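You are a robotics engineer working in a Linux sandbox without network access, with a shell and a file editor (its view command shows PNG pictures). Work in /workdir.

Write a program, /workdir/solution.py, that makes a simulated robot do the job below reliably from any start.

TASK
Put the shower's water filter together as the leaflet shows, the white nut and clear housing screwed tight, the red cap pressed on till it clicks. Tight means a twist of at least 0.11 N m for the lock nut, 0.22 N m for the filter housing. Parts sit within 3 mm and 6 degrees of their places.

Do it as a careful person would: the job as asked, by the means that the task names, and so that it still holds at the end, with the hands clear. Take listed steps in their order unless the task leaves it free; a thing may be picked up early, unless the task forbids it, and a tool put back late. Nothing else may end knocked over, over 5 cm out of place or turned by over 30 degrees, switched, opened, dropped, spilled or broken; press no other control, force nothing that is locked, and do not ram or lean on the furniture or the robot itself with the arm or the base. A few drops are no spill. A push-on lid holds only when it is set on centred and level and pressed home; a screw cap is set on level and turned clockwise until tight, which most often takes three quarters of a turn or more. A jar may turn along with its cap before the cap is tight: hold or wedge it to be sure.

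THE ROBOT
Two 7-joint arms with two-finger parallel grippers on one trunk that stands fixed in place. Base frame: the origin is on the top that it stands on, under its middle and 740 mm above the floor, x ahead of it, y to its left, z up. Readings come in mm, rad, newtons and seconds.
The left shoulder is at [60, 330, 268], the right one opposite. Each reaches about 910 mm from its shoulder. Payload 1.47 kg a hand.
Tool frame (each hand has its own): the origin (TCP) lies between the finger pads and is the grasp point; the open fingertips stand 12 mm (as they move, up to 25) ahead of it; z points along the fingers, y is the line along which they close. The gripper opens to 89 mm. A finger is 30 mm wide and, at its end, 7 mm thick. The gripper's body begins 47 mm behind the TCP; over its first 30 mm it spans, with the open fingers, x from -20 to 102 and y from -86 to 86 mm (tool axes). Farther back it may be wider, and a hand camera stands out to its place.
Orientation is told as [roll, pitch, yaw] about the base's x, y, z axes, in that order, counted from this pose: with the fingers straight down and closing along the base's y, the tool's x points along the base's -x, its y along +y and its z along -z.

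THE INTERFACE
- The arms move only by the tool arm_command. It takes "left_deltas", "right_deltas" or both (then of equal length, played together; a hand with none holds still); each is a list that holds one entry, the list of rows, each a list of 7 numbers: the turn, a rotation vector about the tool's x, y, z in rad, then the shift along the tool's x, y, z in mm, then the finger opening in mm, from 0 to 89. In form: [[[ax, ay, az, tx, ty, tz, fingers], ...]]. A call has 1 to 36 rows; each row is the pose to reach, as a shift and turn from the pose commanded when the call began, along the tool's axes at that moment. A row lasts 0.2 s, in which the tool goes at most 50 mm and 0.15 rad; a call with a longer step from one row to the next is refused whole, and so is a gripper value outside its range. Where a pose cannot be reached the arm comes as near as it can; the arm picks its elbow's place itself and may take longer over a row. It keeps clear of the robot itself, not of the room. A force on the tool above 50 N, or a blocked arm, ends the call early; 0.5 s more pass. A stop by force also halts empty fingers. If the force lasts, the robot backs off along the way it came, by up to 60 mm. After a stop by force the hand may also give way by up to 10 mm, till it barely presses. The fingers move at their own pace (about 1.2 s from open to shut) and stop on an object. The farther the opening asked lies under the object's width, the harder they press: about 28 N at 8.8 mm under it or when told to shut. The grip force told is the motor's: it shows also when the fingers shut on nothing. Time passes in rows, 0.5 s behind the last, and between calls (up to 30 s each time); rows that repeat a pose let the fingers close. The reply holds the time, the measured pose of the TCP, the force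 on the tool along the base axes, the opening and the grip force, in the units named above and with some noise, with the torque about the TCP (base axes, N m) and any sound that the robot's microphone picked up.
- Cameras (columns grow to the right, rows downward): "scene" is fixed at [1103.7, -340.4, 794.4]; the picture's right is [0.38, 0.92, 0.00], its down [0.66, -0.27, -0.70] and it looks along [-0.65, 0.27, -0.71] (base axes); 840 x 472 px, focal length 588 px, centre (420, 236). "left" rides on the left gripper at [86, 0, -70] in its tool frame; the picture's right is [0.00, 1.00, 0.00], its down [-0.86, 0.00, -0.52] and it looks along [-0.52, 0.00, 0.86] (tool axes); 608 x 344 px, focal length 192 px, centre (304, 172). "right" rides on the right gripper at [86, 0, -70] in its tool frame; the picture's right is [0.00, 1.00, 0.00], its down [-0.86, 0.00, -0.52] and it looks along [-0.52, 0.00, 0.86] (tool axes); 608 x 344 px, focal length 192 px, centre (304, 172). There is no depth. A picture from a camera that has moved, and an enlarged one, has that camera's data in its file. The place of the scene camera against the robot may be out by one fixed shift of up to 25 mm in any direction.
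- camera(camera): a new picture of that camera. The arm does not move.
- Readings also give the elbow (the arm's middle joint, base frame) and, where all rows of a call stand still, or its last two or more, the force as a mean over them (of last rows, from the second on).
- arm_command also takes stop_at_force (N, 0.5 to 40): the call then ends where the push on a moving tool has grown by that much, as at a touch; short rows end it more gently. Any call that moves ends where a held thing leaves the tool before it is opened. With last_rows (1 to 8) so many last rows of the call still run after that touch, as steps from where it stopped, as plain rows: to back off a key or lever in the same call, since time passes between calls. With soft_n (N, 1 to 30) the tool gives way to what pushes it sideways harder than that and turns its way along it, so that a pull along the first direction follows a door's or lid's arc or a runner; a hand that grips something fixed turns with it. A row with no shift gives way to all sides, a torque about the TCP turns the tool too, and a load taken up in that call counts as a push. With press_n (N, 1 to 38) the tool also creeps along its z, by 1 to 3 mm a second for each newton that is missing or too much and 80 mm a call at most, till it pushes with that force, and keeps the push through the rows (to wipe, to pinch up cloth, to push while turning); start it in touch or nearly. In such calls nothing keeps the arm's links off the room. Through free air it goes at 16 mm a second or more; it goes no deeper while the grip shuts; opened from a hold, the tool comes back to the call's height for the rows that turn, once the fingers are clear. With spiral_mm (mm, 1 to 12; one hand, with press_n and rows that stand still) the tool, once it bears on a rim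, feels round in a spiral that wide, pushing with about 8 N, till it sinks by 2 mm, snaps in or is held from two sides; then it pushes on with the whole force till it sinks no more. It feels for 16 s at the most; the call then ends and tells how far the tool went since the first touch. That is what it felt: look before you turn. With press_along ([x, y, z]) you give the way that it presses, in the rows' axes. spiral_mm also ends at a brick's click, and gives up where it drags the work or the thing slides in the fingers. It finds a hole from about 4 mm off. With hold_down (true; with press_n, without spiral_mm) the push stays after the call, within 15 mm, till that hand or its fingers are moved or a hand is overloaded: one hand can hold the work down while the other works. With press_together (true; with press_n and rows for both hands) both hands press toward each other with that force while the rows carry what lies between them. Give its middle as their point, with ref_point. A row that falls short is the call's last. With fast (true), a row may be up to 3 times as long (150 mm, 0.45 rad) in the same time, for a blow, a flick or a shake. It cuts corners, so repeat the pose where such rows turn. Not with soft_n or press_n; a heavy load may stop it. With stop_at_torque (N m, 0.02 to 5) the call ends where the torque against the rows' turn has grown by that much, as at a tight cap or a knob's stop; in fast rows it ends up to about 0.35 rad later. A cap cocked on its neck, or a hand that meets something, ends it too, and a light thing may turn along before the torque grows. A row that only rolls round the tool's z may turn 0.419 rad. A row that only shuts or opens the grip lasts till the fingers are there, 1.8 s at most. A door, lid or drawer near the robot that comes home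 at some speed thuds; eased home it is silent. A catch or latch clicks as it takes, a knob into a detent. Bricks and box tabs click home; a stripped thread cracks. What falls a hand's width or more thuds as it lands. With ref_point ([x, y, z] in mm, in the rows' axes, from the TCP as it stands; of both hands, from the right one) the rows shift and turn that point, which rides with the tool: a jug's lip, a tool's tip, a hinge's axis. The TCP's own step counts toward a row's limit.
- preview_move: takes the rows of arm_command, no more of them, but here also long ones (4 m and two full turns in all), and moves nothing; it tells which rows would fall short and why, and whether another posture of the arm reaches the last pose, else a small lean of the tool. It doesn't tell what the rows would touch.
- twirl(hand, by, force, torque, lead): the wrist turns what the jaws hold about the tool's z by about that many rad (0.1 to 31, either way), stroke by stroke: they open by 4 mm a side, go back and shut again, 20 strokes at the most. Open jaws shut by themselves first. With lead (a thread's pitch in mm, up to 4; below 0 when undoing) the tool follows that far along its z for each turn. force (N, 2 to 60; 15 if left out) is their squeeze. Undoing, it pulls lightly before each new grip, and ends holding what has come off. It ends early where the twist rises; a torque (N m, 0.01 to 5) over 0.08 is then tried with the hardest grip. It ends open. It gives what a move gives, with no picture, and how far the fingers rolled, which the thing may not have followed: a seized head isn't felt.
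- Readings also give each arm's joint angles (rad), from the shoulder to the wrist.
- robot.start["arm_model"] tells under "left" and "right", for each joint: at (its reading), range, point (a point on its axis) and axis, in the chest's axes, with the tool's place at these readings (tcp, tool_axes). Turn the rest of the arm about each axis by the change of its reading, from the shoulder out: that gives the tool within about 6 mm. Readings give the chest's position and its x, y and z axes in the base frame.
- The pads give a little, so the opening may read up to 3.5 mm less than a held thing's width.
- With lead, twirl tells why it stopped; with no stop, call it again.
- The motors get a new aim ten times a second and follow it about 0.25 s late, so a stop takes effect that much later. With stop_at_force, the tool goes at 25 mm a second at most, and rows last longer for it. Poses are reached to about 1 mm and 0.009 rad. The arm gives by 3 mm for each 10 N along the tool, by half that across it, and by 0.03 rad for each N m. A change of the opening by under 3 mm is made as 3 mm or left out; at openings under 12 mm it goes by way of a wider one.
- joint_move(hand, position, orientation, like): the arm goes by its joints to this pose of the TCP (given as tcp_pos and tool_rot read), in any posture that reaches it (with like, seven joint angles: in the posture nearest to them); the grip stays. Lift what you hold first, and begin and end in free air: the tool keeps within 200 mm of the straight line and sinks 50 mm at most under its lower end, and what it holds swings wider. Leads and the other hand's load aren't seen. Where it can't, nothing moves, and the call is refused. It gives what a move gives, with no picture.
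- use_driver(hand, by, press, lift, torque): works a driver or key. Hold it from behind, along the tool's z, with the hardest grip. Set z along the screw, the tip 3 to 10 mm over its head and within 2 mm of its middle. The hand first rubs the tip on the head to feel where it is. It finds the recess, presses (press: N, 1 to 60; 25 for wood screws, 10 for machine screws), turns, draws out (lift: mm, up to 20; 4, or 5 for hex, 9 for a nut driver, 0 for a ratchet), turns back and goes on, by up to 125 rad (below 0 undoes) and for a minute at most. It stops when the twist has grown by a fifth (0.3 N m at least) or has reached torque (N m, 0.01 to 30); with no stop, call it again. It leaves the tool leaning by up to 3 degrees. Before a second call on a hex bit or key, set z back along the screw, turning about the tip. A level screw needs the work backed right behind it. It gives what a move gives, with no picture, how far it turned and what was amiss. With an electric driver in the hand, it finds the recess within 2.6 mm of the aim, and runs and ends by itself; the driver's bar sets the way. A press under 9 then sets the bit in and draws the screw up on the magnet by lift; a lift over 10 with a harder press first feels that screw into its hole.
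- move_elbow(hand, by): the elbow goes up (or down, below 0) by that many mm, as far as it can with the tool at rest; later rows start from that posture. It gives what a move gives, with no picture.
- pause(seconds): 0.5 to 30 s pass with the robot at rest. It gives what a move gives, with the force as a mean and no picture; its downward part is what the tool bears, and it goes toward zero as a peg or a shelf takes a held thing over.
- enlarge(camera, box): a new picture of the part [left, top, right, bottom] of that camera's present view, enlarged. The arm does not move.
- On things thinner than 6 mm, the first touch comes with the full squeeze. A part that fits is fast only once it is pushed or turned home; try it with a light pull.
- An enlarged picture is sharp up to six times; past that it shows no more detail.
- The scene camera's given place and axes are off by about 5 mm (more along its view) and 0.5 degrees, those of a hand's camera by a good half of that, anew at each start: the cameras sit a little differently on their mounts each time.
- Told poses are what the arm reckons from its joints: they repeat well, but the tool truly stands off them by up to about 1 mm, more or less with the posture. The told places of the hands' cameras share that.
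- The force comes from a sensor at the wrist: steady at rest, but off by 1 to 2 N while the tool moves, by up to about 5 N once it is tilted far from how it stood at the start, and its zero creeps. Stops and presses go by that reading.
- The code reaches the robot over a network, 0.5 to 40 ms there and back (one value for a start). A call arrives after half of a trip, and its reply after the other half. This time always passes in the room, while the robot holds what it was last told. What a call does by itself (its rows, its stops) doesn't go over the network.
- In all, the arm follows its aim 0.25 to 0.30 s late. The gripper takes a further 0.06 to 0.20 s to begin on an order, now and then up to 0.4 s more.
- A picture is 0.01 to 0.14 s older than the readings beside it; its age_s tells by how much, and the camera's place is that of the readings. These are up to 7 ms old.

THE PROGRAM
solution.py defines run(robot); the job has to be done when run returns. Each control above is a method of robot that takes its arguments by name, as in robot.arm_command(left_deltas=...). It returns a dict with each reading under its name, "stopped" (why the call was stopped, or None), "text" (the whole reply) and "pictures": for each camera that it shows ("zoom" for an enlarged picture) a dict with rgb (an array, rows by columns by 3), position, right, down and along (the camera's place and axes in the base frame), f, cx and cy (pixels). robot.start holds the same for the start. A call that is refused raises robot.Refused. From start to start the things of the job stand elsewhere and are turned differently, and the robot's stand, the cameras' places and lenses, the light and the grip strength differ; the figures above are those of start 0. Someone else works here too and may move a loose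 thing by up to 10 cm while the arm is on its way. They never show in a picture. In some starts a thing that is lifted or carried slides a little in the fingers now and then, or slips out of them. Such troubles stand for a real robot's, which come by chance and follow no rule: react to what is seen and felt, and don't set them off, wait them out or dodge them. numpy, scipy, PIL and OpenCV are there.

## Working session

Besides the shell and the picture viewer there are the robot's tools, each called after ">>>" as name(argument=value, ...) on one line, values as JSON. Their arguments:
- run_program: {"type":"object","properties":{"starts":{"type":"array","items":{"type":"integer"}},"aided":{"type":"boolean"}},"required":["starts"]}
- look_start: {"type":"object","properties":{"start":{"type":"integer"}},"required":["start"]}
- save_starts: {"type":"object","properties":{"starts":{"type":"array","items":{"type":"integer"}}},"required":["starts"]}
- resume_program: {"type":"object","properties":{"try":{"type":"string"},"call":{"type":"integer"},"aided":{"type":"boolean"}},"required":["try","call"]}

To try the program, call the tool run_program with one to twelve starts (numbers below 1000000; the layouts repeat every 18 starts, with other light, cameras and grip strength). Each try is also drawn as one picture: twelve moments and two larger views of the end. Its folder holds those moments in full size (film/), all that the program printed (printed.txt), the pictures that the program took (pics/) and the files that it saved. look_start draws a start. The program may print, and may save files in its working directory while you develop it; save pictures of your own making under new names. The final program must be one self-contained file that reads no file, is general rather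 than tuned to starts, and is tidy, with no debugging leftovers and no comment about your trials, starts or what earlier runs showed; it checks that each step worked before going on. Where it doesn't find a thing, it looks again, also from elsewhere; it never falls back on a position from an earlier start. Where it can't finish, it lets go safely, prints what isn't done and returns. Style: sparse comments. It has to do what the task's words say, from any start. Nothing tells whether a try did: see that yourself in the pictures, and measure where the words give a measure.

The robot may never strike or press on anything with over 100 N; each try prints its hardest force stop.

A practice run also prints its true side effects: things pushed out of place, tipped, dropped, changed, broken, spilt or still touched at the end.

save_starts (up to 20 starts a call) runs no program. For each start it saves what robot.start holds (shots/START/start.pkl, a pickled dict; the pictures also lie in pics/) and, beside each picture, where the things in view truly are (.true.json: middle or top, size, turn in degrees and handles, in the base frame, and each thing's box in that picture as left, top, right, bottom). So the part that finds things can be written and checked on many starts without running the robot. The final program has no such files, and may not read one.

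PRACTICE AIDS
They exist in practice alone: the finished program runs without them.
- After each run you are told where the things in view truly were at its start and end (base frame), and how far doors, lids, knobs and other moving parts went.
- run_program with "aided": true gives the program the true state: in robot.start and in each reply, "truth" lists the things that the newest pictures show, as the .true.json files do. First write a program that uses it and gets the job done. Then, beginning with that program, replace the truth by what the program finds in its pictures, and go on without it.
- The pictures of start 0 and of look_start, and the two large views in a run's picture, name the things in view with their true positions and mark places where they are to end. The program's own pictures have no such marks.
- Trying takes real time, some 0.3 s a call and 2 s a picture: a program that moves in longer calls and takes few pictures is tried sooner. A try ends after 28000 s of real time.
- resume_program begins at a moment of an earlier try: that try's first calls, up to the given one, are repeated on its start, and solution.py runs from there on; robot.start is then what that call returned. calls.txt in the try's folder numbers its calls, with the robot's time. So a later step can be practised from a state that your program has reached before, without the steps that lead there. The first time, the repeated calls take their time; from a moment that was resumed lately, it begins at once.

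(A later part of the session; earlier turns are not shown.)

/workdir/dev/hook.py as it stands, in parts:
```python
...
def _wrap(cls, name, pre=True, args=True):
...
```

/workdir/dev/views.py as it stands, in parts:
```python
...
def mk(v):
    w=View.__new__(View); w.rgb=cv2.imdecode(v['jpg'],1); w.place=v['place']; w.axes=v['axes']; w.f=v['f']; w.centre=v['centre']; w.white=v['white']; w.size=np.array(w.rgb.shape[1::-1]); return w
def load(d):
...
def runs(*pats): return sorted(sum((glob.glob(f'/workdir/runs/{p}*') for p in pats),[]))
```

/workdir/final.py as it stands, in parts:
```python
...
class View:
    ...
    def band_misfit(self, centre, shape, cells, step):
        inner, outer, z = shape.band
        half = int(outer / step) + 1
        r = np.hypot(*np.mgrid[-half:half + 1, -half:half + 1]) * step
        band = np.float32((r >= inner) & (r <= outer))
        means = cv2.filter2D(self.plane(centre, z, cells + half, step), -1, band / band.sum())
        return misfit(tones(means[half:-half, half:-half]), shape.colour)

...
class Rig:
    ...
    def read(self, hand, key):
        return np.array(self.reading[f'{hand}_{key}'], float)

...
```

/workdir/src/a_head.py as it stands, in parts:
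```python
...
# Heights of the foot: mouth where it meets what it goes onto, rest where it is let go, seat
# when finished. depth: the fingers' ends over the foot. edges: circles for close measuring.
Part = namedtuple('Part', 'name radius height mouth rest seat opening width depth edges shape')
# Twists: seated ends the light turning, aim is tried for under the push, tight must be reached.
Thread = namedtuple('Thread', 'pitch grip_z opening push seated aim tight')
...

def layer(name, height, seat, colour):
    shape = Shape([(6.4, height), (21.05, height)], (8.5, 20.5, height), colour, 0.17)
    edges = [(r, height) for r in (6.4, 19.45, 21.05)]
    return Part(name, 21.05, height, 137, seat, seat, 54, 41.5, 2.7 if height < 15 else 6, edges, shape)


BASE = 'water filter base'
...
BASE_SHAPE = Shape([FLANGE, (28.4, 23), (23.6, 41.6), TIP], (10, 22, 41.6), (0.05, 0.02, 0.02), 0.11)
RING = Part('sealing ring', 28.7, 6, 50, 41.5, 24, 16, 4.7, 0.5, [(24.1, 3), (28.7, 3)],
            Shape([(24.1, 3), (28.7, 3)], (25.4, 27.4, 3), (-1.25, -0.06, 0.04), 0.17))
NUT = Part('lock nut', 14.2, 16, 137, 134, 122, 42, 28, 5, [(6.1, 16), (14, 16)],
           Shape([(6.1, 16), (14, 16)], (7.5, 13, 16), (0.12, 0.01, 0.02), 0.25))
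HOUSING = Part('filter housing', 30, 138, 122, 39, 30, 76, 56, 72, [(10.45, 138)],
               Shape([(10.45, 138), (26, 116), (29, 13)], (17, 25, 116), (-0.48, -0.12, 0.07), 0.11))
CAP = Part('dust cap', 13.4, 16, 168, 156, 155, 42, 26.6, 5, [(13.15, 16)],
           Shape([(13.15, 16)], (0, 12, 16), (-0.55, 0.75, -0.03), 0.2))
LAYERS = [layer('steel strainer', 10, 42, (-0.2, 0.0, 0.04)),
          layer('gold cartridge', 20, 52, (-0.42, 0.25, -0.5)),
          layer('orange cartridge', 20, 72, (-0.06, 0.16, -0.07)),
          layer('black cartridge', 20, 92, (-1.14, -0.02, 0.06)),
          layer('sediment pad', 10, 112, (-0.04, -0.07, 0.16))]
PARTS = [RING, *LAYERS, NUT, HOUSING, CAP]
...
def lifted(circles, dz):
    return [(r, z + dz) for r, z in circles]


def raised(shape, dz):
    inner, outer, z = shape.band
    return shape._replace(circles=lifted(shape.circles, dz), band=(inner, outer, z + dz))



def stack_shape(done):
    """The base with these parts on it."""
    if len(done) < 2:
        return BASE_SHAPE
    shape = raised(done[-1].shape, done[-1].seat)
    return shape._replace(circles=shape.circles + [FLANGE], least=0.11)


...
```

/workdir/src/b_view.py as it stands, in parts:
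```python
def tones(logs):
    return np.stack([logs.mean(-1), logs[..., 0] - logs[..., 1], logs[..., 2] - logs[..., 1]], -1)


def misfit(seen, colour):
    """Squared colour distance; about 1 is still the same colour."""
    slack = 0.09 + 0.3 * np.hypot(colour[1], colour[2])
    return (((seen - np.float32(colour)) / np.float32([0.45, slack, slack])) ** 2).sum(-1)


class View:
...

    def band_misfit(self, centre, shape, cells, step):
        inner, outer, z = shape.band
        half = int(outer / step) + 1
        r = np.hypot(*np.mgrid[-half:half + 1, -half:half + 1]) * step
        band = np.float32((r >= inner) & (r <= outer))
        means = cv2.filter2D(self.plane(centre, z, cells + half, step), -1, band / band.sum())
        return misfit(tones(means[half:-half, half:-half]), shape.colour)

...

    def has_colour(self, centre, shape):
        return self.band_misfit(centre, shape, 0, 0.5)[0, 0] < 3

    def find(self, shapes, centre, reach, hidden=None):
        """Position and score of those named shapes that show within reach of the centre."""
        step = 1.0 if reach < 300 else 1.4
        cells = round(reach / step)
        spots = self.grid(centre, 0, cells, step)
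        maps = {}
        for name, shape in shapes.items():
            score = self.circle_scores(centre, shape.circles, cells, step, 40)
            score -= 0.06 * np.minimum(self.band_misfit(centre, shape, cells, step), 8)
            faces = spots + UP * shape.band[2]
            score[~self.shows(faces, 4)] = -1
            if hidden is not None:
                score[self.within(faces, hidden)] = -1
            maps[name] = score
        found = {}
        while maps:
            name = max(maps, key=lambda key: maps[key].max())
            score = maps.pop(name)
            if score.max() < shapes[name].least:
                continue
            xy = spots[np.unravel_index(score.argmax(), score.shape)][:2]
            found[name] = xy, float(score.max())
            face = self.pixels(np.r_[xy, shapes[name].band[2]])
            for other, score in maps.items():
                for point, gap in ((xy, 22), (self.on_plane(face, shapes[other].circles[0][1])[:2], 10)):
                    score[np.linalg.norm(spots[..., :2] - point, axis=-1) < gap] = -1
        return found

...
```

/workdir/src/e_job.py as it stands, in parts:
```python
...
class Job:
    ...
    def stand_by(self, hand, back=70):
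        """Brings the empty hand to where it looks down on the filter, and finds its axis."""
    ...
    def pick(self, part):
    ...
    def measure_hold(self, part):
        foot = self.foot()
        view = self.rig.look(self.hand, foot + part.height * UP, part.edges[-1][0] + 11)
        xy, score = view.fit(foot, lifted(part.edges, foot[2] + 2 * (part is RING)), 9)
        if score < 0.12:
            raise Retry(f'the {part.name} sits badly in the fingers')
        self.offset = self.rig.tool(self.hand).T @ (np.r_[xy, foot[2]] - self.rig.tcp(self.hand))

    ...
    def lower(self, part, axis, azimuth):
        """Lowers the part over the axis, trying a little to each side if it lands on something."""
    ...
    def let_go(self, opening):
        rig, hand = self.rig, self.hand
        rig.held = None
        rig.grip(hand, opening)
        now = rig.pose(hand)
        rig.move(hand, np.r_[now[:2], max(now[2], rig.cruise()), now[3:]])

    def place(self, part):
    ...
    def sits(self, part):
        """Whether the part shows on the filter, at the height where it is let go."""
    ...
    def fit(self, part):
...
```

```bash
cd /workdir; sed -n 1,330p src/e_job.py
```

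```text
class Finder:
    """Keeps the table's spots up to date."""

    def __init__(self, rig, done):
        self.rig, self.table, self.done = rig, rig.table, done
        self.searches = {}

    def find(self, view, centre, reach):
        shapes = {part.name: raised(part.shape, 7 if part is RING else 3)
                  for part in PARTS if part not in self.done and part is not self.rig.held}
        shapes[BASE] = stack_shape(self.done)
        hidden = tent_corners(*self.table.tent) if self.table.tent else None
        return view.find(shapes, centre, reach, hidden)

    def survey(self):
        """Reads the whole table off the scene camera; the hands must be parked."""
        view = View(self.rig.robot.camera(camera='scene')['pictures']['scene'])
        spot, yaw, score = view.leaflet(TABLE_MIDDLE, 420)
        if score > 1:
            self.table.tent = spot, yaw
        trays = sorted(view.trays(TABLE_MIDDLE, 520), key=lambda tray: -cv2.contourArea(np.float32(tray)))
        centres = [(tray.min(0) + tray.max(0)) / 2 for tray in trays[:2]]
        centres += [np.mean(centres, 0)] if len(centres) == 2 else []
        found = self.find(view, TABLE_MIDDLE, 520)
        for centre in centres:
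            tile = self.rig.look('scene', np.r_[centre, 50], 150)
            for name, (xy, score) in self.find(tile, centre, 200).items():
                if score > found.get(name, (None, 0))[1]:
                    found[name] = xy, score
        for name, (xy, _) in found.items():
            old = self.table.spots.get(name)
            if old is None or np.linalg.norm(old.xy - xy) > 45:
                self.table.spots[name] = Spot(xy, 25)

    def glance(self, hand, centre, sought, reach=140):
        """Looks round a point with a hand's camera; tells whether the sought thing shows."""
        view = self.rig.look(hand, np.r_[centre, 40], reach)
        self.table.trays = view.trays(centre, reach)
        found = self.find(view, centre, reach)
        for name, (xy, _) in found.items():
            old = self.table.spots.get(name)
            if old is None or name == sought or np.linalg.norm(old.xy - xy) < 45 or (
                    abs(old.xy - centre).max() < reach - 30 and view.shows(np.r_[old.xy, 140], 30)):
                self.table.spots[name] = Spot(xy, 3)
        if sought not in found:
            self.table.spots.pop(sought, None)
        return sought in found

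    def looks(self, hand, name):
        """Ever wider ways of looking for a thing, one for each step."""
        rig = self.rig
        if hand and np.linalg.norm(rig.tcp(hand) - rig.parking(hand)) > 30:
            now = rig.pose(hand)
            yield self.glance(hand, now[:2] + 60 * heading(now[3])[:2], name, 220)
        hands = [hand] if rig.held else HANDS
        for side in hands:
            rig.park(side)
        yield self.survey()
        for side in hands:
            arm = rig.arms[side]
            inward = -np.sign(arm.shoulder[1])
            for distance, bearing in ((440, -0.1), (660, 0.05), (660, 0.45), (440, 0.5), (330, 1.0), (600, 0.9)):
                azimuth = inward * bearing
                point = arm.shoulder + distance * heading(azimuth)[:2]
                pose = np.r_[point - 70 * heading(azimuth)[:2], rig.cruise() + 30, azimuth, LEAN]
                if self.table.tent_gap(hand_balls(pose, 89)) < 40:
                    pose[2] = HIGH - 40 + rig.hanging()
                for other in hands:
                    if other != side:
                        rig.park(other)
                if rig.travel(side, pose):
                    yield self.glance(side, point, name, 220)
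            rig.park(side)
        yield self.survey()

    def spot(self, hand, name):
        """Where a thing is, searching on until it is known."""
        if name not in self.table.spots:
            for _ in self.searches.setdefault(name, self.looks(hand, name)):
                if name in self.table.spots:
                    break
            else:
                raise Failed(f'the {name} is nowhere to be seen')
        return self.table.spots[name].xy

    def confirmed(self, name, xy):
        self.table.spots[name] = Spot(xy, 0)
        self.searches.pop(name, None)


class Job:
    """Fits the parts one after the other."""

    def __init__(self, robot):
        self.rig = Rig(robot)
        self.table = self.rig.table
        self.done = []
        self.finder = Finder(self.rig, self.done)
        self.hand = None
        self.stance = self.origin = self.offset = None

    def stances(self, part, hand, foot, ignore, sides, step):
        """The ways in which a hand can hold a part that stands at the foot, with their costs."""
        arm, found = self.rig.arms[hand], []
        for azimuth in np.arange(-np.pi, np.pi, step):
            for side in sides:
                pose = np.r_[foot + grip_offset(part, azimuth, side), azimuth, LEAN]
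                cost = self.table.crowding(hand_balls(pose, part.opening), ignore)
                if cost > 25:
                    continue
                joints, awkward = arm.solve(pose)
                if joints is not None:
                    cost += 0.5 * awkward + self.table.crowding(arm.forearm(joints), None)
                    found.append(Stance(cost, hand, azimuth, side))
        return found

    def placings(self, part, hand, sides):
        foot = np.r_[self.finder.spot(self.hand, BASE), part.rest]
        return self.stances(part, hand, foot, BASE, sides, 0.26)

    def pickings(self, part, hands):
        """Stances for picking, best first, each charged with the placing that has to follow."""
        xy = self.finder.spot(self.hand, part.name)
        foot = np.r_[xy, RACK_TOP if part is RING else self.table.floor(xy)]
        sides, plans = (-1, 1) if part is RING else (0,), []
        for hand in hands:
            placings = self.placings(part, hand, sides)
            for pick in self.stances(part, hand, foot, part.name, sides, 0.175):
                costs = [place.cost + 0.4 * abs(wrap(place.azimuth - pick.azimuth))
                         for place in placings if place.side == pick.side]
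                if hand == self.hand:
                    extra = 0.2 * abs(wrap(pick.azimuth - self.rig.pose(hand)[3]))
                else:
                    extra = 1.5
                if costs:
                    plans.append(pick._replace(cost=pick.cost + min(costs) + extra))
        return sorted(plans)

    def use(self, hand):
        for other in HANDS:
            if other != hand:
                self.rig.park(other)
        self.hand = hand

    def first_reached(self, stances, way, opening=None):
        """Travels to the start of the way for the first stance that allows it."""
        tried = []
        for stance in stances:
            if len(tried) < 8 and not any(stance.hand == old.hand and stance.side == old.side
                                          and abs(wrap(stance.azimuth - old.azimuth)) < 0.3 for old in tried):
                tried.append(stance)
                self.use(stance.hand)
                goal, *then = way(stance)
                if self.rig.travel(stance.hand, goal, then, opening):
                    return stance
        raise Retry('no way to reach there was found')

    def stand_by(self, hand, back=70):
        """Brings the empty hand to where it looks down on the filter, and finds its axis."""
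        for _ in range(4):
            axis = self.finder.spot(self.hand, BASE)
            facing = self.rig.pose(hand)[3]
            stances = sorted(self.placings(NUT, hand, (0,)), key=lambda s: s.cost + abs(wrap(s.azimuth - facing)))
            self.first_reached(stances, lambda s: [
                np.r_[axis - back * heading(s.azimuth)[:2], self.rig.cruise(), s.azimuth, LEAN]], 89)
            if self.finder.glance(hand, axis, BASE) and np.linalg.norm(self.table.spots[BASE].xy - axis) < 40:
                return self.table.spots[BASE].xy
        raise Retry('the base was not where it seemed to be')

    def calibrate(self, hand):
        """Works out how the camera sits on the hand, from several views of the filter."""
        rig, axis = self.rig, self.stand_by(hand)
        facing, sights = rig.pose(hand)[3], []
        for back, across, up, turn in ((70, 0, 0, 0), (20, 0, 0, 0.4), (70, 45, 45, 0), (95, -40, 0, -0.4)):
            azimuth = facing + turn
            xy = axis - (back * heading(azimuth) + across * heading(azimuth + np.pi / 2))[:2]
            if not rig.travel(hand, np.r_[xy, rig.cruise() + up, azimuth, LEAN], by_joints=False):
                continue
            view = rig.look(hand, np.r_[axis, 75], 60)
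            rough, score = view.fit(axis, stack_shape(self.done).circles, 8)
            if score < 0.1:
                raise Retry('the base moved while it was being measured')
            for circles in (stack_top(self.done), [FLANGE]):
                z = circles[0][1]
                sights.append((view, rig.tool(hand), view.pixels(np.r_[view.fit(rough, circles, 2.4)[0], z]), z))

        def misses(x):
            seen = [rig.corrected(copy(view), tool, x[:6]).on_plane(pixel, z)[:2] for view, tool, pixel, z in sights]
            return np.r_[np.ravel(np.array(seen) - x[6:]) / 0.3, x[:3] / 2.5, x[3:6] / 0.006]

        if len(sights) < 4:
            raise Retry('too few views of the base could be reached')
        best = least_squares(misses, np.r_[np.zeros(6), axis], loss='soft_l1', x_scale='jac').x
        rig.mount_error[hand] = best[:6]
        self.finder.confirmed(BASE, best[6:])

    def approach(self, part):
        """Ends above the part, in the stance that suits what lies round it."""
        rig = self.rig

        def way(stance, back):
            grip = np.r_[xy, TRAY_FLOOR] + grip_offset(part, stance.azimuth, stance.side)
            over = np.r_[grip[:2] - back * heading(stance.azimuth)[:2], rig.cruise()]
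            return [np.r_[place, stance.azimuth, LEAN] for place in (over, grip)]

        for _ in range(8):
            self.table.trays = []
            plans = self.pickings(part, HANDS)
            if plans and plans[0].hand not in rig.mount_error:
                self.calibrate(plans[0].hand)
            xy = self.finder.spot(self.hand, part.name)
            hand = self.first_reached(plans, lambda stance: way(stance, 45), 89).hand
            if hand not in rig.mount_error:
                self.calibrate(hand)
            elif self.finder.glance(hand, xy, part.name) and np.linalg.norm(self.table.spots[part.name].xy - xy) < 60:
                xy = self.table.spots[part.name].xy
                return self.first_reached(self.pickings(part, [hand]), lambda stance: way(stance, 0), part.opening)
        raise Retry(f'the {part.name} was not where it seemed to be')

    def pick(self, part):
        rig = self.rig
        self.stance = self.approach(part)
        _, hand, azimuth, side = self.stance
        xy = self.table.spots[part.name].xy
        floors = [self.table.floor(xy)] + [RACK_TOP] * (part is RING)

        def pose(foot, up=0):
            return np.r_[foot + grip_offset(part, azimuth, side) + up * UP, azimuth, LEAN]

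        clear = part.height - part.depth + 24
        rig.move(hand, pose(np.r_[xy, floors[-1]], clear))
        view = rig.look(hand, np.r_[xy, floors[-1] + part.height], part.radius + 12)
        (xy, score), floor = max(((view.fit(xy, lifted(part.edges, z), 8), z) for z in floors), key=lambda fit: fit[0][1])
        if score < 0.15:
            raise Retry(f'the {part.name} is no longer under the hand')
        foot = np.r_[xy, floor]
        self.finder.confirmed(part.name, xy)
        rig.move(hand, pose(foot, clear - 18))
        if rig.move(hand, pose(foot), step=4, touch=3):
            if rig.tcp(hand)[2] > pose(foot)[2] + 3:
                raise Retry(f'the fingers met something at the {part.name}')
            rig.move(hand, rig.pose(hand) + [0, 0, 0.8, 0, 0])
        rig.grip(hand, 0)
        if abs(rig.read(hand, 'gripper_width') - part.width) > max(2.5, 0.09 * part.width):
            raise Retry(f'the {part.name} was not gripped well')
        lateral = heading(azimuth + np.pi / 2)
        offset = foot - rig.tcp(hand)
        offset -= (offset @ lateral + side * 26.4) * lateral
        self.offset, self.origin = rig.tool(hand).T @ offset, foot
        rig.held = part
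        del self.table.spots[part.name]
        self.table.trays = []

    def holding(self, foot, azimuth):
        """The pose that puts the held part's foot there."""
        return np.r_[foot - leaning(azimuth, LEAN) @ self.offset, azimuth, LEAN]

    def foot(self):
        return self.rig.tcp(self.hand) + self.rig.tool(self.hand) @ self.offset

    def measure_axis(self):
        """The filter's axis from close by, or None if it is not about where it was."""
        axis = self.table.spots[BASE].xy
        top = stack_top(self.done)
        view = self.rig.look(self.hand, np.r_[axis, 0.6 * top[0][1]], 52)
        shape = stack_shape(self.done)
        axis, score = view.fit(axis, shape.circles, 10)
        if score < shape.least:
            return None
        axis = view.fit(axis, top, 1.6)[0]
        self.finder.confirmed(BASE, axis)
        return axis

    def measure_hold(self, part):
        foot = self.foot()
        view = self.rig.look(self.hand, foot + part.height * UP, part.edges[-1][0] + 11)
        xy, score = view.fit(foot, lifted(part.edges, foot[2] + 2 * (part is RING)), 9)
        if score < 0.12:
            raise Retry(f'the {part.name} sits badly in the fingers')
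        self.offset = self.rig.tool(self.hand).T @ (np.r_[xy, foot[2]] - self.rig.tcp(self.hand))

    def carry(self, part):
        """Brings the part next to the filter's top; returns the filter's axis and the hand's azimuth."""
        hand, entry = self.hand, max(part.mouth, 138) + 8

        def way(stance):
            short = axis - (30 + 2 * part.radius) * heading(stance.azimuth)[:2]
            feet = (np.r_[short, entry], np.r_[axis, entry], np.r_[axis, part.rest - 3])
            return [self.holding(foot, stance.azimuth) for foot in feet]

        for _ in range(6):
            axis = self.finder.spot(hand, BASE)
            facing = self.rig.pose(hand)[3]
            stances = self.placings(part, hand, [self.stance.side])
            stances.sort(key=lambda stance: stance.cost + 0.4 * abs(wrap(stance.azimuth - facing)))
            azimuth = self.first_reached(stances, way).azimuth
            measured = self.measure_axis()
            if measured is not None:
                return measured, azimuth
            self.finder.glance(hand, axis, BASE)
        raise Retry('the base could not be measured')

    def lower(self, part, axis, azimuth):
        """Lowers the part over the axis, trying a little to each side if it lands on something."""
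        rig, hand, entry = self.rig, self.hand, max(part.mouth, 138) + 5
        firm, slack = (8, 7) if part in LAYERS else (3, 2.5)
        stages = ((part.mouth + 3, 5, 3), (part.mouth - 3, 1.5, 3), (part.rest + 3, 5, firm), (part.rest - 4, 1.5, 3))
        rig.move(hand, self.holding(np.r_[axis, entry], azimuth))
        for nudge in ((0, 0), (1.3, 0), (-1.3, 0), (0, 1.3), (0, -1.3)):
            xy = axis + (nudge[0] * heading(azimuth) + nudge[1] * heading(azimuth + np.pi / 2))[:2]
            rig.settle(hand, self.holding(np.r_[xy, self.foot()[2]], azimuth))
            for z, step, touch in stages:
                if z < self.foot()[2] - 1 and rig.move(hand, self.holding(np.r_[xy, z], azimuth), step=step, touch=touch):
                    break
            if self.foot()[2] < part.rest + slack:
                return True
            rig.move(hand, self.holding(self.foot() + 4 * UP, azimuth))
        if part in LAYERS and self.foot()[2] < part.mouth - 10:
            return True
        rig.move(hand, self.holding(np.r_[axis, entry + 3], azimuth))
        return False

    def let_go(self, opening):
        rig, hand = self.rig, self.hand
        rig.held = None
        rig.grip(hand, opening)
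        now = rig.pose(hand)
        rig.move(hand, np.r_[now[:2], max(now[2], rig.cruise()), now[3:]])

    def place(self, part):
```

```bash
cd /workdir; sed -n '331,$p' src/e_job.py; cat dev/build.sh; cat dev/hook.py
```

```text
        for _ in range(2):
            axis, azimuth = self.carry(part)
            self.measure_hold(part)
            if self.lower(part, axis, azimuth):
                self.table.tallest = max(self.table.tallest, part.rest + part.height)
                self.let_go(14 if part is RING else part.opening)
                return
        raise Retry(f'the {part.name} would not go on')

    def sits(self, part):
        """Whether the part shows on the filter, at the height where it is let go."""
        rig, hand, axis = self.rig, self.hand, self.table.spots[BASE].xy
        azimuth, z = rig.pose(hand)[3], part.seat if part is RING else part.rest
        rig.travel(hand, np.r_[axis - 50 * heading(azimuth)[:2], rig.cruise(), azimuth, LEAN], opening=max(part.opening, 60))
        view = rig.look(hand, np.r_[axis, z + part.height], 42)
        xy, score = view.fit(axis, lifted(part.edges, z), 6)
        if score < 0.15 or not (part is HOUSING or view.has_colour(xy, raised(part.shape, z))):
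            return False
        if part in (NUT, HOUSING, CAP):
            self.finder.confirmed(BASE, xy)
        return True

    def upright(self, z, opening):
        """Stands the hand upright over the filter, rolled back as far as the wrist goes."""
        rig, hand, axis = self.rig, self.hand, self.table.spots[BASE].xy
        over = np.r_[axis, rig.cruise() + 10, rig.arms[hand].bearing(axis), 0]
        if not rig.travel(hand, over, [np.r_[axis, z, over[3:]]], opening):
            raise Failed('the hand cannot stand upright over the filter')
        return over

    def twist(self):
        return self.rig.read(self.hand, 'wrist_torque')[2]

    def stroke(self, thread, pose):
        """One light turn and back; returns the twist that it met at its end."""
        rig, hand, turn, push = self.rig, self.hand, 4.7, 3.5
        shares = np.arange(1, 13) / 12
        lead = thread.pitch * turn / (2 * np.pi)
        rig.command(hand, [[0] * 7, [0, 0, 0, 0, 0, push, 0]] + [[0, 0, turn * s, 0, 0, push + lead * s, 0] for s in shares])
        loaded, rolled = self.twist(), (pose[3] - rig.pose(hand)[3] + 0.5) % (2 * np.pi) - 0.5
        back = [[0, 0, 0, 0, 0, -push, 0], [0, 0, 0, 0, 0, -push, thread.opening]]
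        rig.command(hand, back + [[0, 0, -rolled * s, 0, 0, -push - lead * s, thread.opening] for s in shares])
        twist = loaded - self.twist()
        if np.linalg.norm(rig.tcp(hand) - pose[:3]) > 1:
            rig.move(hand, pose)
        return twist

    def tighten(self, part, push, pose):
        """Turns while pressing the base onto the table so that it cannot follow; returns the twist."""
        rig, hand, twists = self.rig, self.hand, []
        rig.grip(hand, 0)
        rig.command(hand, [[0] * 7] * 3, press_n=push)
        for count, step in ((5, 0.1), (2, 0.03), (2, 0.03)):
            rig.command(hand, [[0, 0, step * k, 0, 0, 0, 0] for k in range(1, count + 1)], press_n=push)
            # Fingers that have slid down onto the pad no longer twist the nut alone.
            if part is NUT and rig.tcp(hand)[2] - fingertip(part.width) < part.seat + 1.5:
                break
            twists.append(self.twist())
        pose[:2] = rig.tcp(hand)[:2]
        rise = 0.6 * max(rig.read(hand, 'contact_force')[2], 0)
        rig.command(hand, [[0, 0, 0, 0, 0, -rise, 0], [0, 0, 0, 0, 0, -rise, THREADS[part.name].opening]])
        rig.move(hand, pose)
        self.finder.confirmed(BASE, pose[:2].copy())
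        return max(twists) - self.twist() if twists else None

    def touch_top(self, top):
        """Brings the shut fingertips onto the filter's top; returns the height felt."""
        rig, hand, tip = self.rig, self.hand, fingertip(0)
        axis, azimuth = self.table.spots[BASE].xy, rig.pose(hand)[3]
        rig.move(hand, np.r_[axis, top + tip + 20, azimuth, 0])
        rig.grip(hand, 0)
        rig.move(hand, np.r_[axis, top + tip + 4, azimuth, 0], step=5, touch=2) or rig.move(
            hand, np.r_[axis, top + tip - 5, azimuth, 0], step=1, touch=2)
        return rig.tcp(hand)[2] - tip

    def screw(self, part):
        rig, hand, thread = self.rig, self.hand, THREADS[part.name]
        pose = self.upright(thread.grip_z, thread.opening)
        pose[3] = rig.pose(hand)[3] + rig.read(hand, 'joint angles')[6] + 2.35
        rig.move(hand, rig.pose(hand), pose)
        pose[2] = thread.grip_z
        rig.move(hand, pose + [0, 0, 35, 0, 0])
        if rig.move(hand, pose, step=5, touch=4):
            raise Retry(f'the fingers met something at the {part.name}')
        push, best = thread.push, 0
        for _ in range(7):
            if best < 2 * thread.seated and not any(self.stroke(thread, pose) > thread.seated for _ in range(13)):
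                raise Failed(f'the {part.name} turns without end')
            twist = self.tighten(part, push, pose)
            push += -2 if twist is None else 1
            best = max(best, twist or 0)
            if best >= thread.aim:
                break
        if best < thread.tight:
            raise Failed(f'the {part.name} does not get tight')
        print(f'The {part.name} took a twist of {best:.2f} N m.')
        top = part.seat + part.height
        felt = self.touch_top(top)
        self.let_go(0)
        if abs(felt - top) > 2.8:
            raise Failed(f'the {part.name} is tight but {felt - top:.0f} mm off its seat')

    def press(self, part):
        rig, hand, top = self.rig, self.hand, part.rest + part.height
        self.upright(top + fingertip(0), 0)
        self.touch_top(top)
        for force in (14, 22, 30):
            rig.command(hand, [[0] * 7] * 5, press_n=force)
            if any('snap' in sound or 'click' in sound for sound in rig.heard):
                break
        else:
            raise Failed(f'the {part.name} did not click')
        self.let_go(0)

    def put_back(self):
        """Sets a held part down where it was taken, and clears the hand."""
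        rig, hand, part = self.rig, self.hand, self.rig.held
        if part is None:
            self.let_go(max(rig.opening[hand], min(rig.read(hand, 'gripper_width') + 12, 89)))
            return
        azimuth = self.stance.azimuth
        if rig.travel(hand, self.holding(self.origin + 15 * UP, azimuth)):
            rig.move(hand, self.holding(self.origin - 3 * UP, azimuth), step=2, touch=3)
            self.table.spots[part.name] = Spot(self.origin[:2], 5)
            self.let_go(part.opening)

    def fit(self, part):
        placed = False
        for _ in range(7):
            try:
                if placed:
                    self.stand_by(self.hand)
                    placed = self.sits(part)
                if not placed:
                    self.pick(part)
                    self.rig.heard.clear()
                    placed = True
                    self.place(part)
                    if not self.sits(part):
                        raise Retry(f'the {part.name} does not show on the filter')
                if part.name in THREADS:
                    self.screw(part)
                elif part is CAP:
                    self.press(part)
                self.done.append(part)
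                return
            except Retry as trouble:
                print(f'Trying again: {trouble}.')
                placed = placed and self.rig.held is None
                if self.hand:
                    self.put_back()
        raise Failed(f'the {part.name} could not be fitted')

    def run(self):
        self.rig.park_both()
        self.finder.survey()
        try:
            for part in PARTS:
                self.fit(part)
            print('The filter is put together.')
        except Failed as trouble:
            print(f'Stopped: {trouble}. Not done:', ', '.join(part.name for part in PARTS if part not in self.done))
            if self.hand:
                self.put_back()
        if self.hand:
            self.rig.park(self.hand)


def run(robot):
    Job(robot).run()
#!/bin/bash
cd /workdir
cat src/a_head.py src/b_view.py src/c_model.py src/d_rig.py src/e_job.py > final.py
if [ "$1" = final ]; then cp final.py solution.py; else cat final.py dev/hook.py $1 > solution.py; fi
python3 -m py_compile solution.py && python3 -m pyflakes final.py 2>/dev/null; wc -l final.py


# ---------------- dev hook ----------------
import pickle as _pk, time as _tm, functools as _ft, traceback as _tb, os as _os
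from PIL import Image as _Im
_L = open('log.txt', 'w'); _T = {}; _S = dict(t=0, n=0, depth=0, pic=0); _V = []
def _f(x):
    if isinstance(x, Part): return x.name
    if isinstance(x, Thread): return 'thr'
    if isinstance(x, Stance): return f'St({x.cost:.1f},{x.hand[0]},{x.azimuth:.2f},{x.side})'
    if isinstance(x, np.ndarray): return str(np.round(x, 2).tolist())
    if isinstance(x, (float, np.floating)): return f'{x:.3f}'
    if isinstance(x, (list, tuple)): return '[' + ','.join(_f(a) for a in x[:4]) + (f'..{len(x)}' if len(x) > 4 else '') + ']'
    if isinstance(x, dict): return '{' + ', '.join(f'{k[:9]}:{_f(v)}' for k, v in x.items()) + '}'
    if isinstance(x, View): return 'view'
    if callable(x): return 'fn'
    return str(x)
def _log(*a):
    _L.write(f"{_S['t']:6.1f} #{_S['n']} " + ' ' * _S['depth'] + ' '.join(_f(x) for x in a) + '\n'); _L.flush()
def _wrap(cls, name, pre=True, args=True):
    fn = getattr(cls, name)
    @_ft.wraps(fn)
    def g(self, *a, **k):
        if pre: _log(name, *(a if args else ())); _S['depth'] += 1
        try: r = fn(self, *a, **k)
        except Exception as e:
            _S['depth'] -= pre; _log('!!', name, repr(e)); raise
        _S['depth'] -= pre
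        if not pre: _log(name, *(a if args else ()), '->', r)
        elif r is not None: _log('<-', name, r)
        return r
    setattr(cls, name, g)
class _Rob:
    def __init__(s, r): s._r = r; s.start = r.start; s.Refused = r.Refused; s._note(r.start)
    def _note(s, r):
        for t in r.get('truth') or []: _T[t['name']] = t
        _S['t'] = r.get('t', _S['t'])
    def __getattr__(s, name):
        fn = getattr(s._r, name)
        def g(**k):
            r = fn(**k); _S['n'] += 1; s._note(r)
            if name in ('arm_command', 'joint_move'):
                h = k.get('hand') or ('left' if 'left_deltas' in k else 'right')
                opt = {a: b for a, b in k.items() if 'deltas' not in a and a not in ('hand', 'position', 'orientation')}
                _log('  .', name[:3], h[0], len(k.get(h + '_deltas', [[]])[0]), opt or '', r[h + '_tcp_pos'], 'F', r[h + '_contact_force'], 'M', r[h + '_wrist_torque'][2], 'w', r[h + '_gripper_width'], 'j', np.array(r[h + '_joint angles']), (r['stopped'] or '')[:90], r.get('heard', ''))
            elif name == 'preview_move':
                if 'short' in r['text']: _log('  . preview', r['text'][:170])
            else:
                _S['pic'] += 1; _log('  . pic', _S['pic'], k, r.get('heard', ''))
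            return r
        return g
for _c, _ns in ((Finder, 'survey glance'), (Job, 'fit stand_by calibrate approach pick carry lower place sits screw press put_back measure_axis measure_hold touch_top tighten stroke'), (Rig, 'park swing')):
    for _n in _ns.split():
        if hasattr(_c, _n): _wrap(_c, _n)
_wrap(View, 'fit', False); _wrap(View, 'find', False, False); _wrap(View, 'has_colour', False, False); _wrap(View, 'leaflet', False, False)
_wrap(Job, 'pickings', False, False); _wrap(Job, 'first_reached', False, False); _wrap(Rig, 'travel', False, False)
_look = Rig.look
def _look2(self, camera, point, radius):
    v = _look(self, camera, point, radius)
    if _T:
        for n, t in _T.items():
            if np.linalg.norm(np.array(t['centre'][:2]) - point[:2]) < 30 and 'tray' not in n and t.get('foot_top_z', [0, 0])[1] > point[2] - 25:
                _log('  truth', n, t['centre'], t.get('foot_top_z'), 'tilt', t.get('tilt'))
    _V.append(dict(pic=_S['pic'], n=_S['n'], camera=camera, point=point, jpg=cv2.imencode('.jpg', v.rgb, [1, 95])[1], place=v.place, axes=v.axes, f=v.f, centre=v.centre, white=v.white,
                   tcp=self.tcp(camera) if camera in HANDS else None, tool=self.tool(camera) if camera in HANDS else None))
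    return v
Rig.look = _look2
def run(robot):
    t0 = _tm.time(); job = Job(_Rob(robot))
    try:
        _DEV(job) if '_DEV' in globals() else job.run()
    except Exception:
        _log(_tb.format_exc()); print(_tb.format_exc()[-900:])
    _log('mount', {k: v * [1, 1, 1, 1e3, 1e3, 1e3] for k, v in job.rig.mount_error.items()})
    print('t', _S['t'], 'real', round(_tm.time() - t0), 'cpu', round(_tm.process_time()))
    _pk.dump(_V, open('V.pkl', 'wb'))
_Rinit = Rig.__init__
def _init(self, robot):
    if 'arm_model' not in robot.start or len(robot.start.get('pictures') or {}) < 3:
        st = dict(robot.start); base = _pk.load(open(f'/workdir/shots/{_LAYOUT}/start.pkl', 'rb')) if _os.path.exists('/workdir/shots') else None
        st['pictures'] = {c: robot.camera(camera=c)['pictures'][c] for c in ('scene', 'left', 'right')}
        print('resumed; arm_model' , 'arm_model' in st)
        if 'arm_model' not in st: st['arm_model'] = base['arm_model']
        robot.start = st
    _Rinit(self, robot)
    self.opening = {h: min(89, float(self.read(h, 'gripper_width'))) for h in HANDS}
Rig.__init__ = _init
_LAYOUT = 3
```

```bash
cd /workdir; cat dev/t8.py; cat dev/views.py; ls; ls runs 2>/dev/null | tail -30
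```

```text
from views import *
from collections import defaultdict
S=defaultdict(list)
for d in runs('021','025'):
    if d.endswith('025_start6'): continue
    for v in load(d):
        if v['ctx'] not in('sits','measure_axis'): continue
        p=v['part']; w=mk(v); z=p.seat if p is RING else p.rest
        t=v['truth'].get(p.name); on=bool(t) and abs(t[3]-z)<4 and v['ctx']=='sits'
        ax=np.array((t if on else v['truth'].get(BASE) or list(v['point']))[:2])
        sh=raised(p.shape,z)
        xy,s=w.fit(ax,lifted(p.edges,z),4); xy2,s2=w.fit(ax,sh.circles,4)
        S[p.name,on].append((s,s2,w.band_misfit(xy,sh,0,0.5)[0,0],w.fit(ax,sh.circles+[FLANGE],4)[1], *( [w.fit(ax,lifted(p.edges,z+dz),6)[1]-s for dz in (8,18)])))
for k,a in sorted(S.items()):
    a=np.array(a); print(k[0][:6],k[1],len(a),' | '.join(f'{lo:.2f}..{hi:.2f}' for lo,hi in zip(a.min(0),a.max(0))))
import sys,re,glob,pickle; sys.path.insert(0,'/workdir')
from final import *
def mk(v):
    w=View.__new__(View); w.rgb=cv2.imdecode(v['jpg'],1); w.place=v['place']; w.axes=v['axes']; w.f=v['f']; w.centre=v['centre']; w.white=v['white']; w.size=np.array(w.rgb.shape[1::-1]); return w
def load(d):
    V={v['pic']:v for v in pickle.load(open(d+'/V.pkl','rb'))}; st=[]; cur=None; out=[]; last=None
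    for l in open(d+'/log.txt'):
        m=re.match(r' *[\d.]+ #\d+ ( *)(\S+) ?(.*)',l)
        if not m: continue
        dep,w,rest=len(m.group(1)),m.group(2),m.group(3)
        if w=='fit' and dep==0: cur=[p for p in PARTS if p.name==rest.strip()][0]
        if w in('glance','calibrate','pick','sits','measure_axis','measure_hold','survey'): ctx=w
        if w=='<-' and rest.startswith('approach'): ctx='pick'
        if w=='<-' and rest.startswith('stand_by'): ctx='calibrate'
        if w=='.' and rest.startswith('pic '):
            n=int(rest.split()[1]); last=None
            if n in V: last=dict(V[n],ctx=ctx,part=cur,truth={},run=d); out.append(last)
        if w=='truth' and last:
            name=rest.split(' [')[0]; last['truth'][name]=list(map(float,re.findall(r'-?\d+\.?\d*',rest)))
    return out
def runs(*pats): return sorted(sum((glob.glob(f'/workdir/runs/{p}*') for p in pats),[]))
__pycache__
dev
final.py
pics
runs
shots
solution.py
src
start0
013_start3
014_start3
015_start3
016_start3
017_start3
018_start3
019_start19
019_start20
019_start22
019_start25
019_start28
019_start30
019_start33
019_start34
020_start3
021_start1
021_start12
021_start2
021_start3
022_start1
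023_start1
024_start1
025_start0
025_start17
025_start4
025_start5
025_start6
025_start7
025_start8
025_start9
```

```bash
cd /workdir/dev; cat > t9.py <<'E'
from views import *
from collections import defaultdict
S=defaultdict(list)
for d in runs('021','025'):
    if d.endswith('025_start6'): continue
    for v in load(d):
        if v['ctx'] not in('sits','measure_axis'): continue
        p=v['part']; w=mk(v); z=p.seat if p is RING else p.rest
        t=v['truth'].get(p.name); on=bool(t) and abs(t[3]-z)<4 and v['ctx']=='sits'
        ax=np.array((t if on else v['truth'].get(BASE) or list(v['point']))[:2])
        sh=raised(p.shape,z)
        xy,s=w.fit(ax,lifted(p.edges,z),6)
        m=w.band_misfit(xy,sh,0,0.5)[0,0]
        S[p.name,on].append((s-0.06*min(m,8),s,m,d[-9:]))
for k,a in sorted(S.items()):
    a=sorted(a,reverse=not k[1]); print(k[0][:6],k[1],len(a),' | '.join(f'{c:.2f} ({s:.2f},{m:.1f})' for c,s,m,d in a[:4]))
E
python3 t9.py
```

```text
black  False 13 -0.12 (0.34,7.6) | -0.14 (0.34,8.0) | -0.14 (0.34,8.9) | -0.15 (0.31,7.7)
black  True 11 0.50 (0.53,0.6) | 0.53 (0.55,0.2) | 0.54 (0.56,0.3) | 0.55 (0.56,0.2)
dust c False 8 0.05 (0.45,6.7) | 0.04 (0.52,8.9) | 0.01 (0.49,9.4) | 0.01 (0.49,9.1)
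dust c True 8 0.61 (0.64,0.5) | 0.62 (0.66,0.6) | 0.63 (0.65,0.4) | 0.66 (0.68,0.3)
filter False 9 0.32 (0.37,0.8) | 0.23 (0.23,0.0) | 0.14 (0.17,0.4) | 0.13 (0.16,0.5)
filter True 8 0.61 (0.62,0.1) | 0.67 (0.68,0.2) | 0.68 (0.69,0.1) | 0.69 (0.69,0.1)
gold c False 11 0.17 (0.49,5.4) | 0.16 (0.48,5.3) | 0.15 (0.45,5.0) | 0.15 (0.44,4.9)
gold c True 11 0.41 (0.47,1.0) | 0.48 (0.53,0.7) | 0.50 (0.52,0.3) | 0.52 (0.53,0.2)
lock n False 11 0.20 (0.32,2.1) | 0.17 (0.32,2.5) | 0.16 (0.28,2.0) | 0.15 (0.30,2.5)
lock n True 11 0.60 (0.61,0.1) | 0.62 (0.62,0.0) | 0.63 (0.63,0.0) | 0.64 (0.64,0.0)
orange False 11 0.14 (0.29,2.5) | 0.12 (0.32,3.3) | 0.12 (0.32,3.3) | 0.12 (0.36,4.0)
orange True 11 0.44 (0.44,0.0) | 0.45 (0.45,0.0) | 0.45 (0.49,0.6) | 0.46 (0.46,0.1)
sealin False 13 0.45 (0.49,0.7) | 0.01 (0.28,4.6) | -0.02 (0.28,5.1) | -0.03 (0.39,6.9)
sealin True 10 0.42 (0.55,2.2) | 0.43 (0.53,1.7) | 0.52 (0.57,1.0) | 0.53 (0.59,1.0)
sedime False 11 0.20 (0.41,3.6) | 0.16 (0.40,3.9) | 0.15 (0.38,3.8) | 0.14 (0.41,4.4)
sedime True 11 0.51 (0.51,0.0) | 0.52 (0.52,0.0) | 0.52 (0.52,0.0) | 0.52 (0.55,0.5)
steel  False 11 0.27 (0.27,0.1) | 0.25 (0.26,0.2) | 0.25 (0.27,0.4) | 0.24 (0.25,0.2)
steel  True 11 0.54 (0.56,0.3) | 0.55 (0.58,0.6) | 0.55 (0.60,0.7) | 0.57 (0.60,0.4)
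```

```bash
cd /workdir; python3 - <<'E'
import re
def sub(f,a,b,n=1):
    s=open(f).read(); assert s.count(a)>=1,(f,a); open(f,'w').write(s.replace(a,b) if n==0 else s.replace(a,b,n))
A,B,E='src/a_head.py','src/b_view.py','src/e_job.py'
sub(A,"""edges: circles for close measuring.
Part = namedtuple('Part', 'name radius height mouth rest seat opening width depth edges shape')""",
"""edges: circles for close measuring.
# sure: the lowest score at which it counts as being on the filter.
Part = namedtuple('Part', 'name radius height mouth rest seat opening width depth edges sure shape')""")
sub(A,"def layer(name, height, seat, colour):","def layer(name, height, seat, sure, colour):")
sub(A,"else 6, edges, shape)","else 6, edges, sure, shape)")
sub(A,"[(24.1, 3), (28.7, 3)],\n","[(24.1, 3), (28.7, 3)], 0.22,\n")
sub(A,"5, [(6.1, 16), (14, 16)],\n","5, [(6.1, 16), (14, 16)], 0.38,\n")
sub(A,"72, [(10.45, 138)],\n","72, [(10.45, 138)], 0.44,\n")
sub(A,"5, [(13.15, 16)],\n","5, [(13.15, 16)], 0.3,\n")
sub(A,"10, 42, (-0.2","10, 42, 0.38, (-0.2")
sub(A,"20, 52, (","20, 52, 0.27, (")
sub(A,"20, 72, (","20, 72, 0.27, (")
sub(A,"20, 92, (","20, 92, 0.2, (")
sub(A,"10, 112, (","10, 112, 0.32, (")
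sub(A,"\n\n\n\ndef stack_shape","\n\n\ndef stack_shape")
sub(B,"""    def band_misfit(self, centre, shape, cells, step):
""","""    def colour_penalty(self, centre, shape, cells=0, step=0.5):
""")
sub(B,"return misfit(tones(means[half:-half, half:-half]), shape.colour)","return 0.06 * np.minimum(misfit(tones(means[half:-half, half:-half]), shape.colour), 8)")
sub(B,"""    def has_colour(self, centre, shape):
        return self.band_misfit(centre, shape, 0, 0.5)[0, 0] < 3

""","")
sub(B,"score -= 0.06 * np.minimum(self.band_misfit(centre, shape, cells, step), 8)","score -= self.colour_penalty(centre, shape, cells, step)")
sub(E,"""        xy, score = view.fit(axis, lifted(part.edges, z), 6)
        if score < 0.15 or not (part is HOUSING or view.has_colour(xy, raised(part.shape, z))):
            return False
""","""        xy, score = view.fit(axis, lifted(part.edges, z), 8)
        if score - view.colour_penalty(xy, raised(part.shape, z)).item() < part.sure:
            return False
""")
sub(E,"""            self.measure_hold(part)
            if self.lower(part, axis, azimuth):
                self.table.tallest = max(self.table.tallest, part.rest + part.height)
                self.let_go(14 if part is RING else part.opening)
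                return
""","""            self.measure_hold(part)
            self.table.tallest = max(self.table.tallest, part.rest + part.height)
            self.offered = True
            if self.lower(part, axis, azimuth):
                self.let_go(14 if part is RING else part.opening)
                return
            self.offered = False
""")
sub(E,"""        placed = False
        for _ in range(7):
            try:
                if placed:
                    self.stand_by(self.hand)
                    placed = self.sits(part)
                if not placed:
                    self.pick(part)
                    self.rig.heard.clear()
                    placed = True
                    self.place(part)
""","""        self.offered = False
        for _ in range(7):
            try:
                if self.offered:
                    self.stand_by(self.hand)
                    self.offered = self.sits(part)
                if not self.offered:
                    self.pick(part)
                    self.rig.heard.clear()
                    self.place(part)
""")
sub(E,"""                placed = placed and self.rig.held is None
""","")
sub(E,"""        self.stance = self.origin = self.offset = None
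""","""        self.stance = self.origin = self.offset = None
        self.offered = False
""")
sub('dev/hook.py',"_wrap(View, 'has_colour', False, False); ","")
E
dev/build.sh; grep -n "offered" src/e_job.py
```

```text
1137 final.py
101:        self.offered = False
336:            self.offered = True
340:            self.offered = False
461:        self.offered = False
464:                if self.offered:
466:                    self.offered = self.sits(part)
467:                if not self.offered:
```

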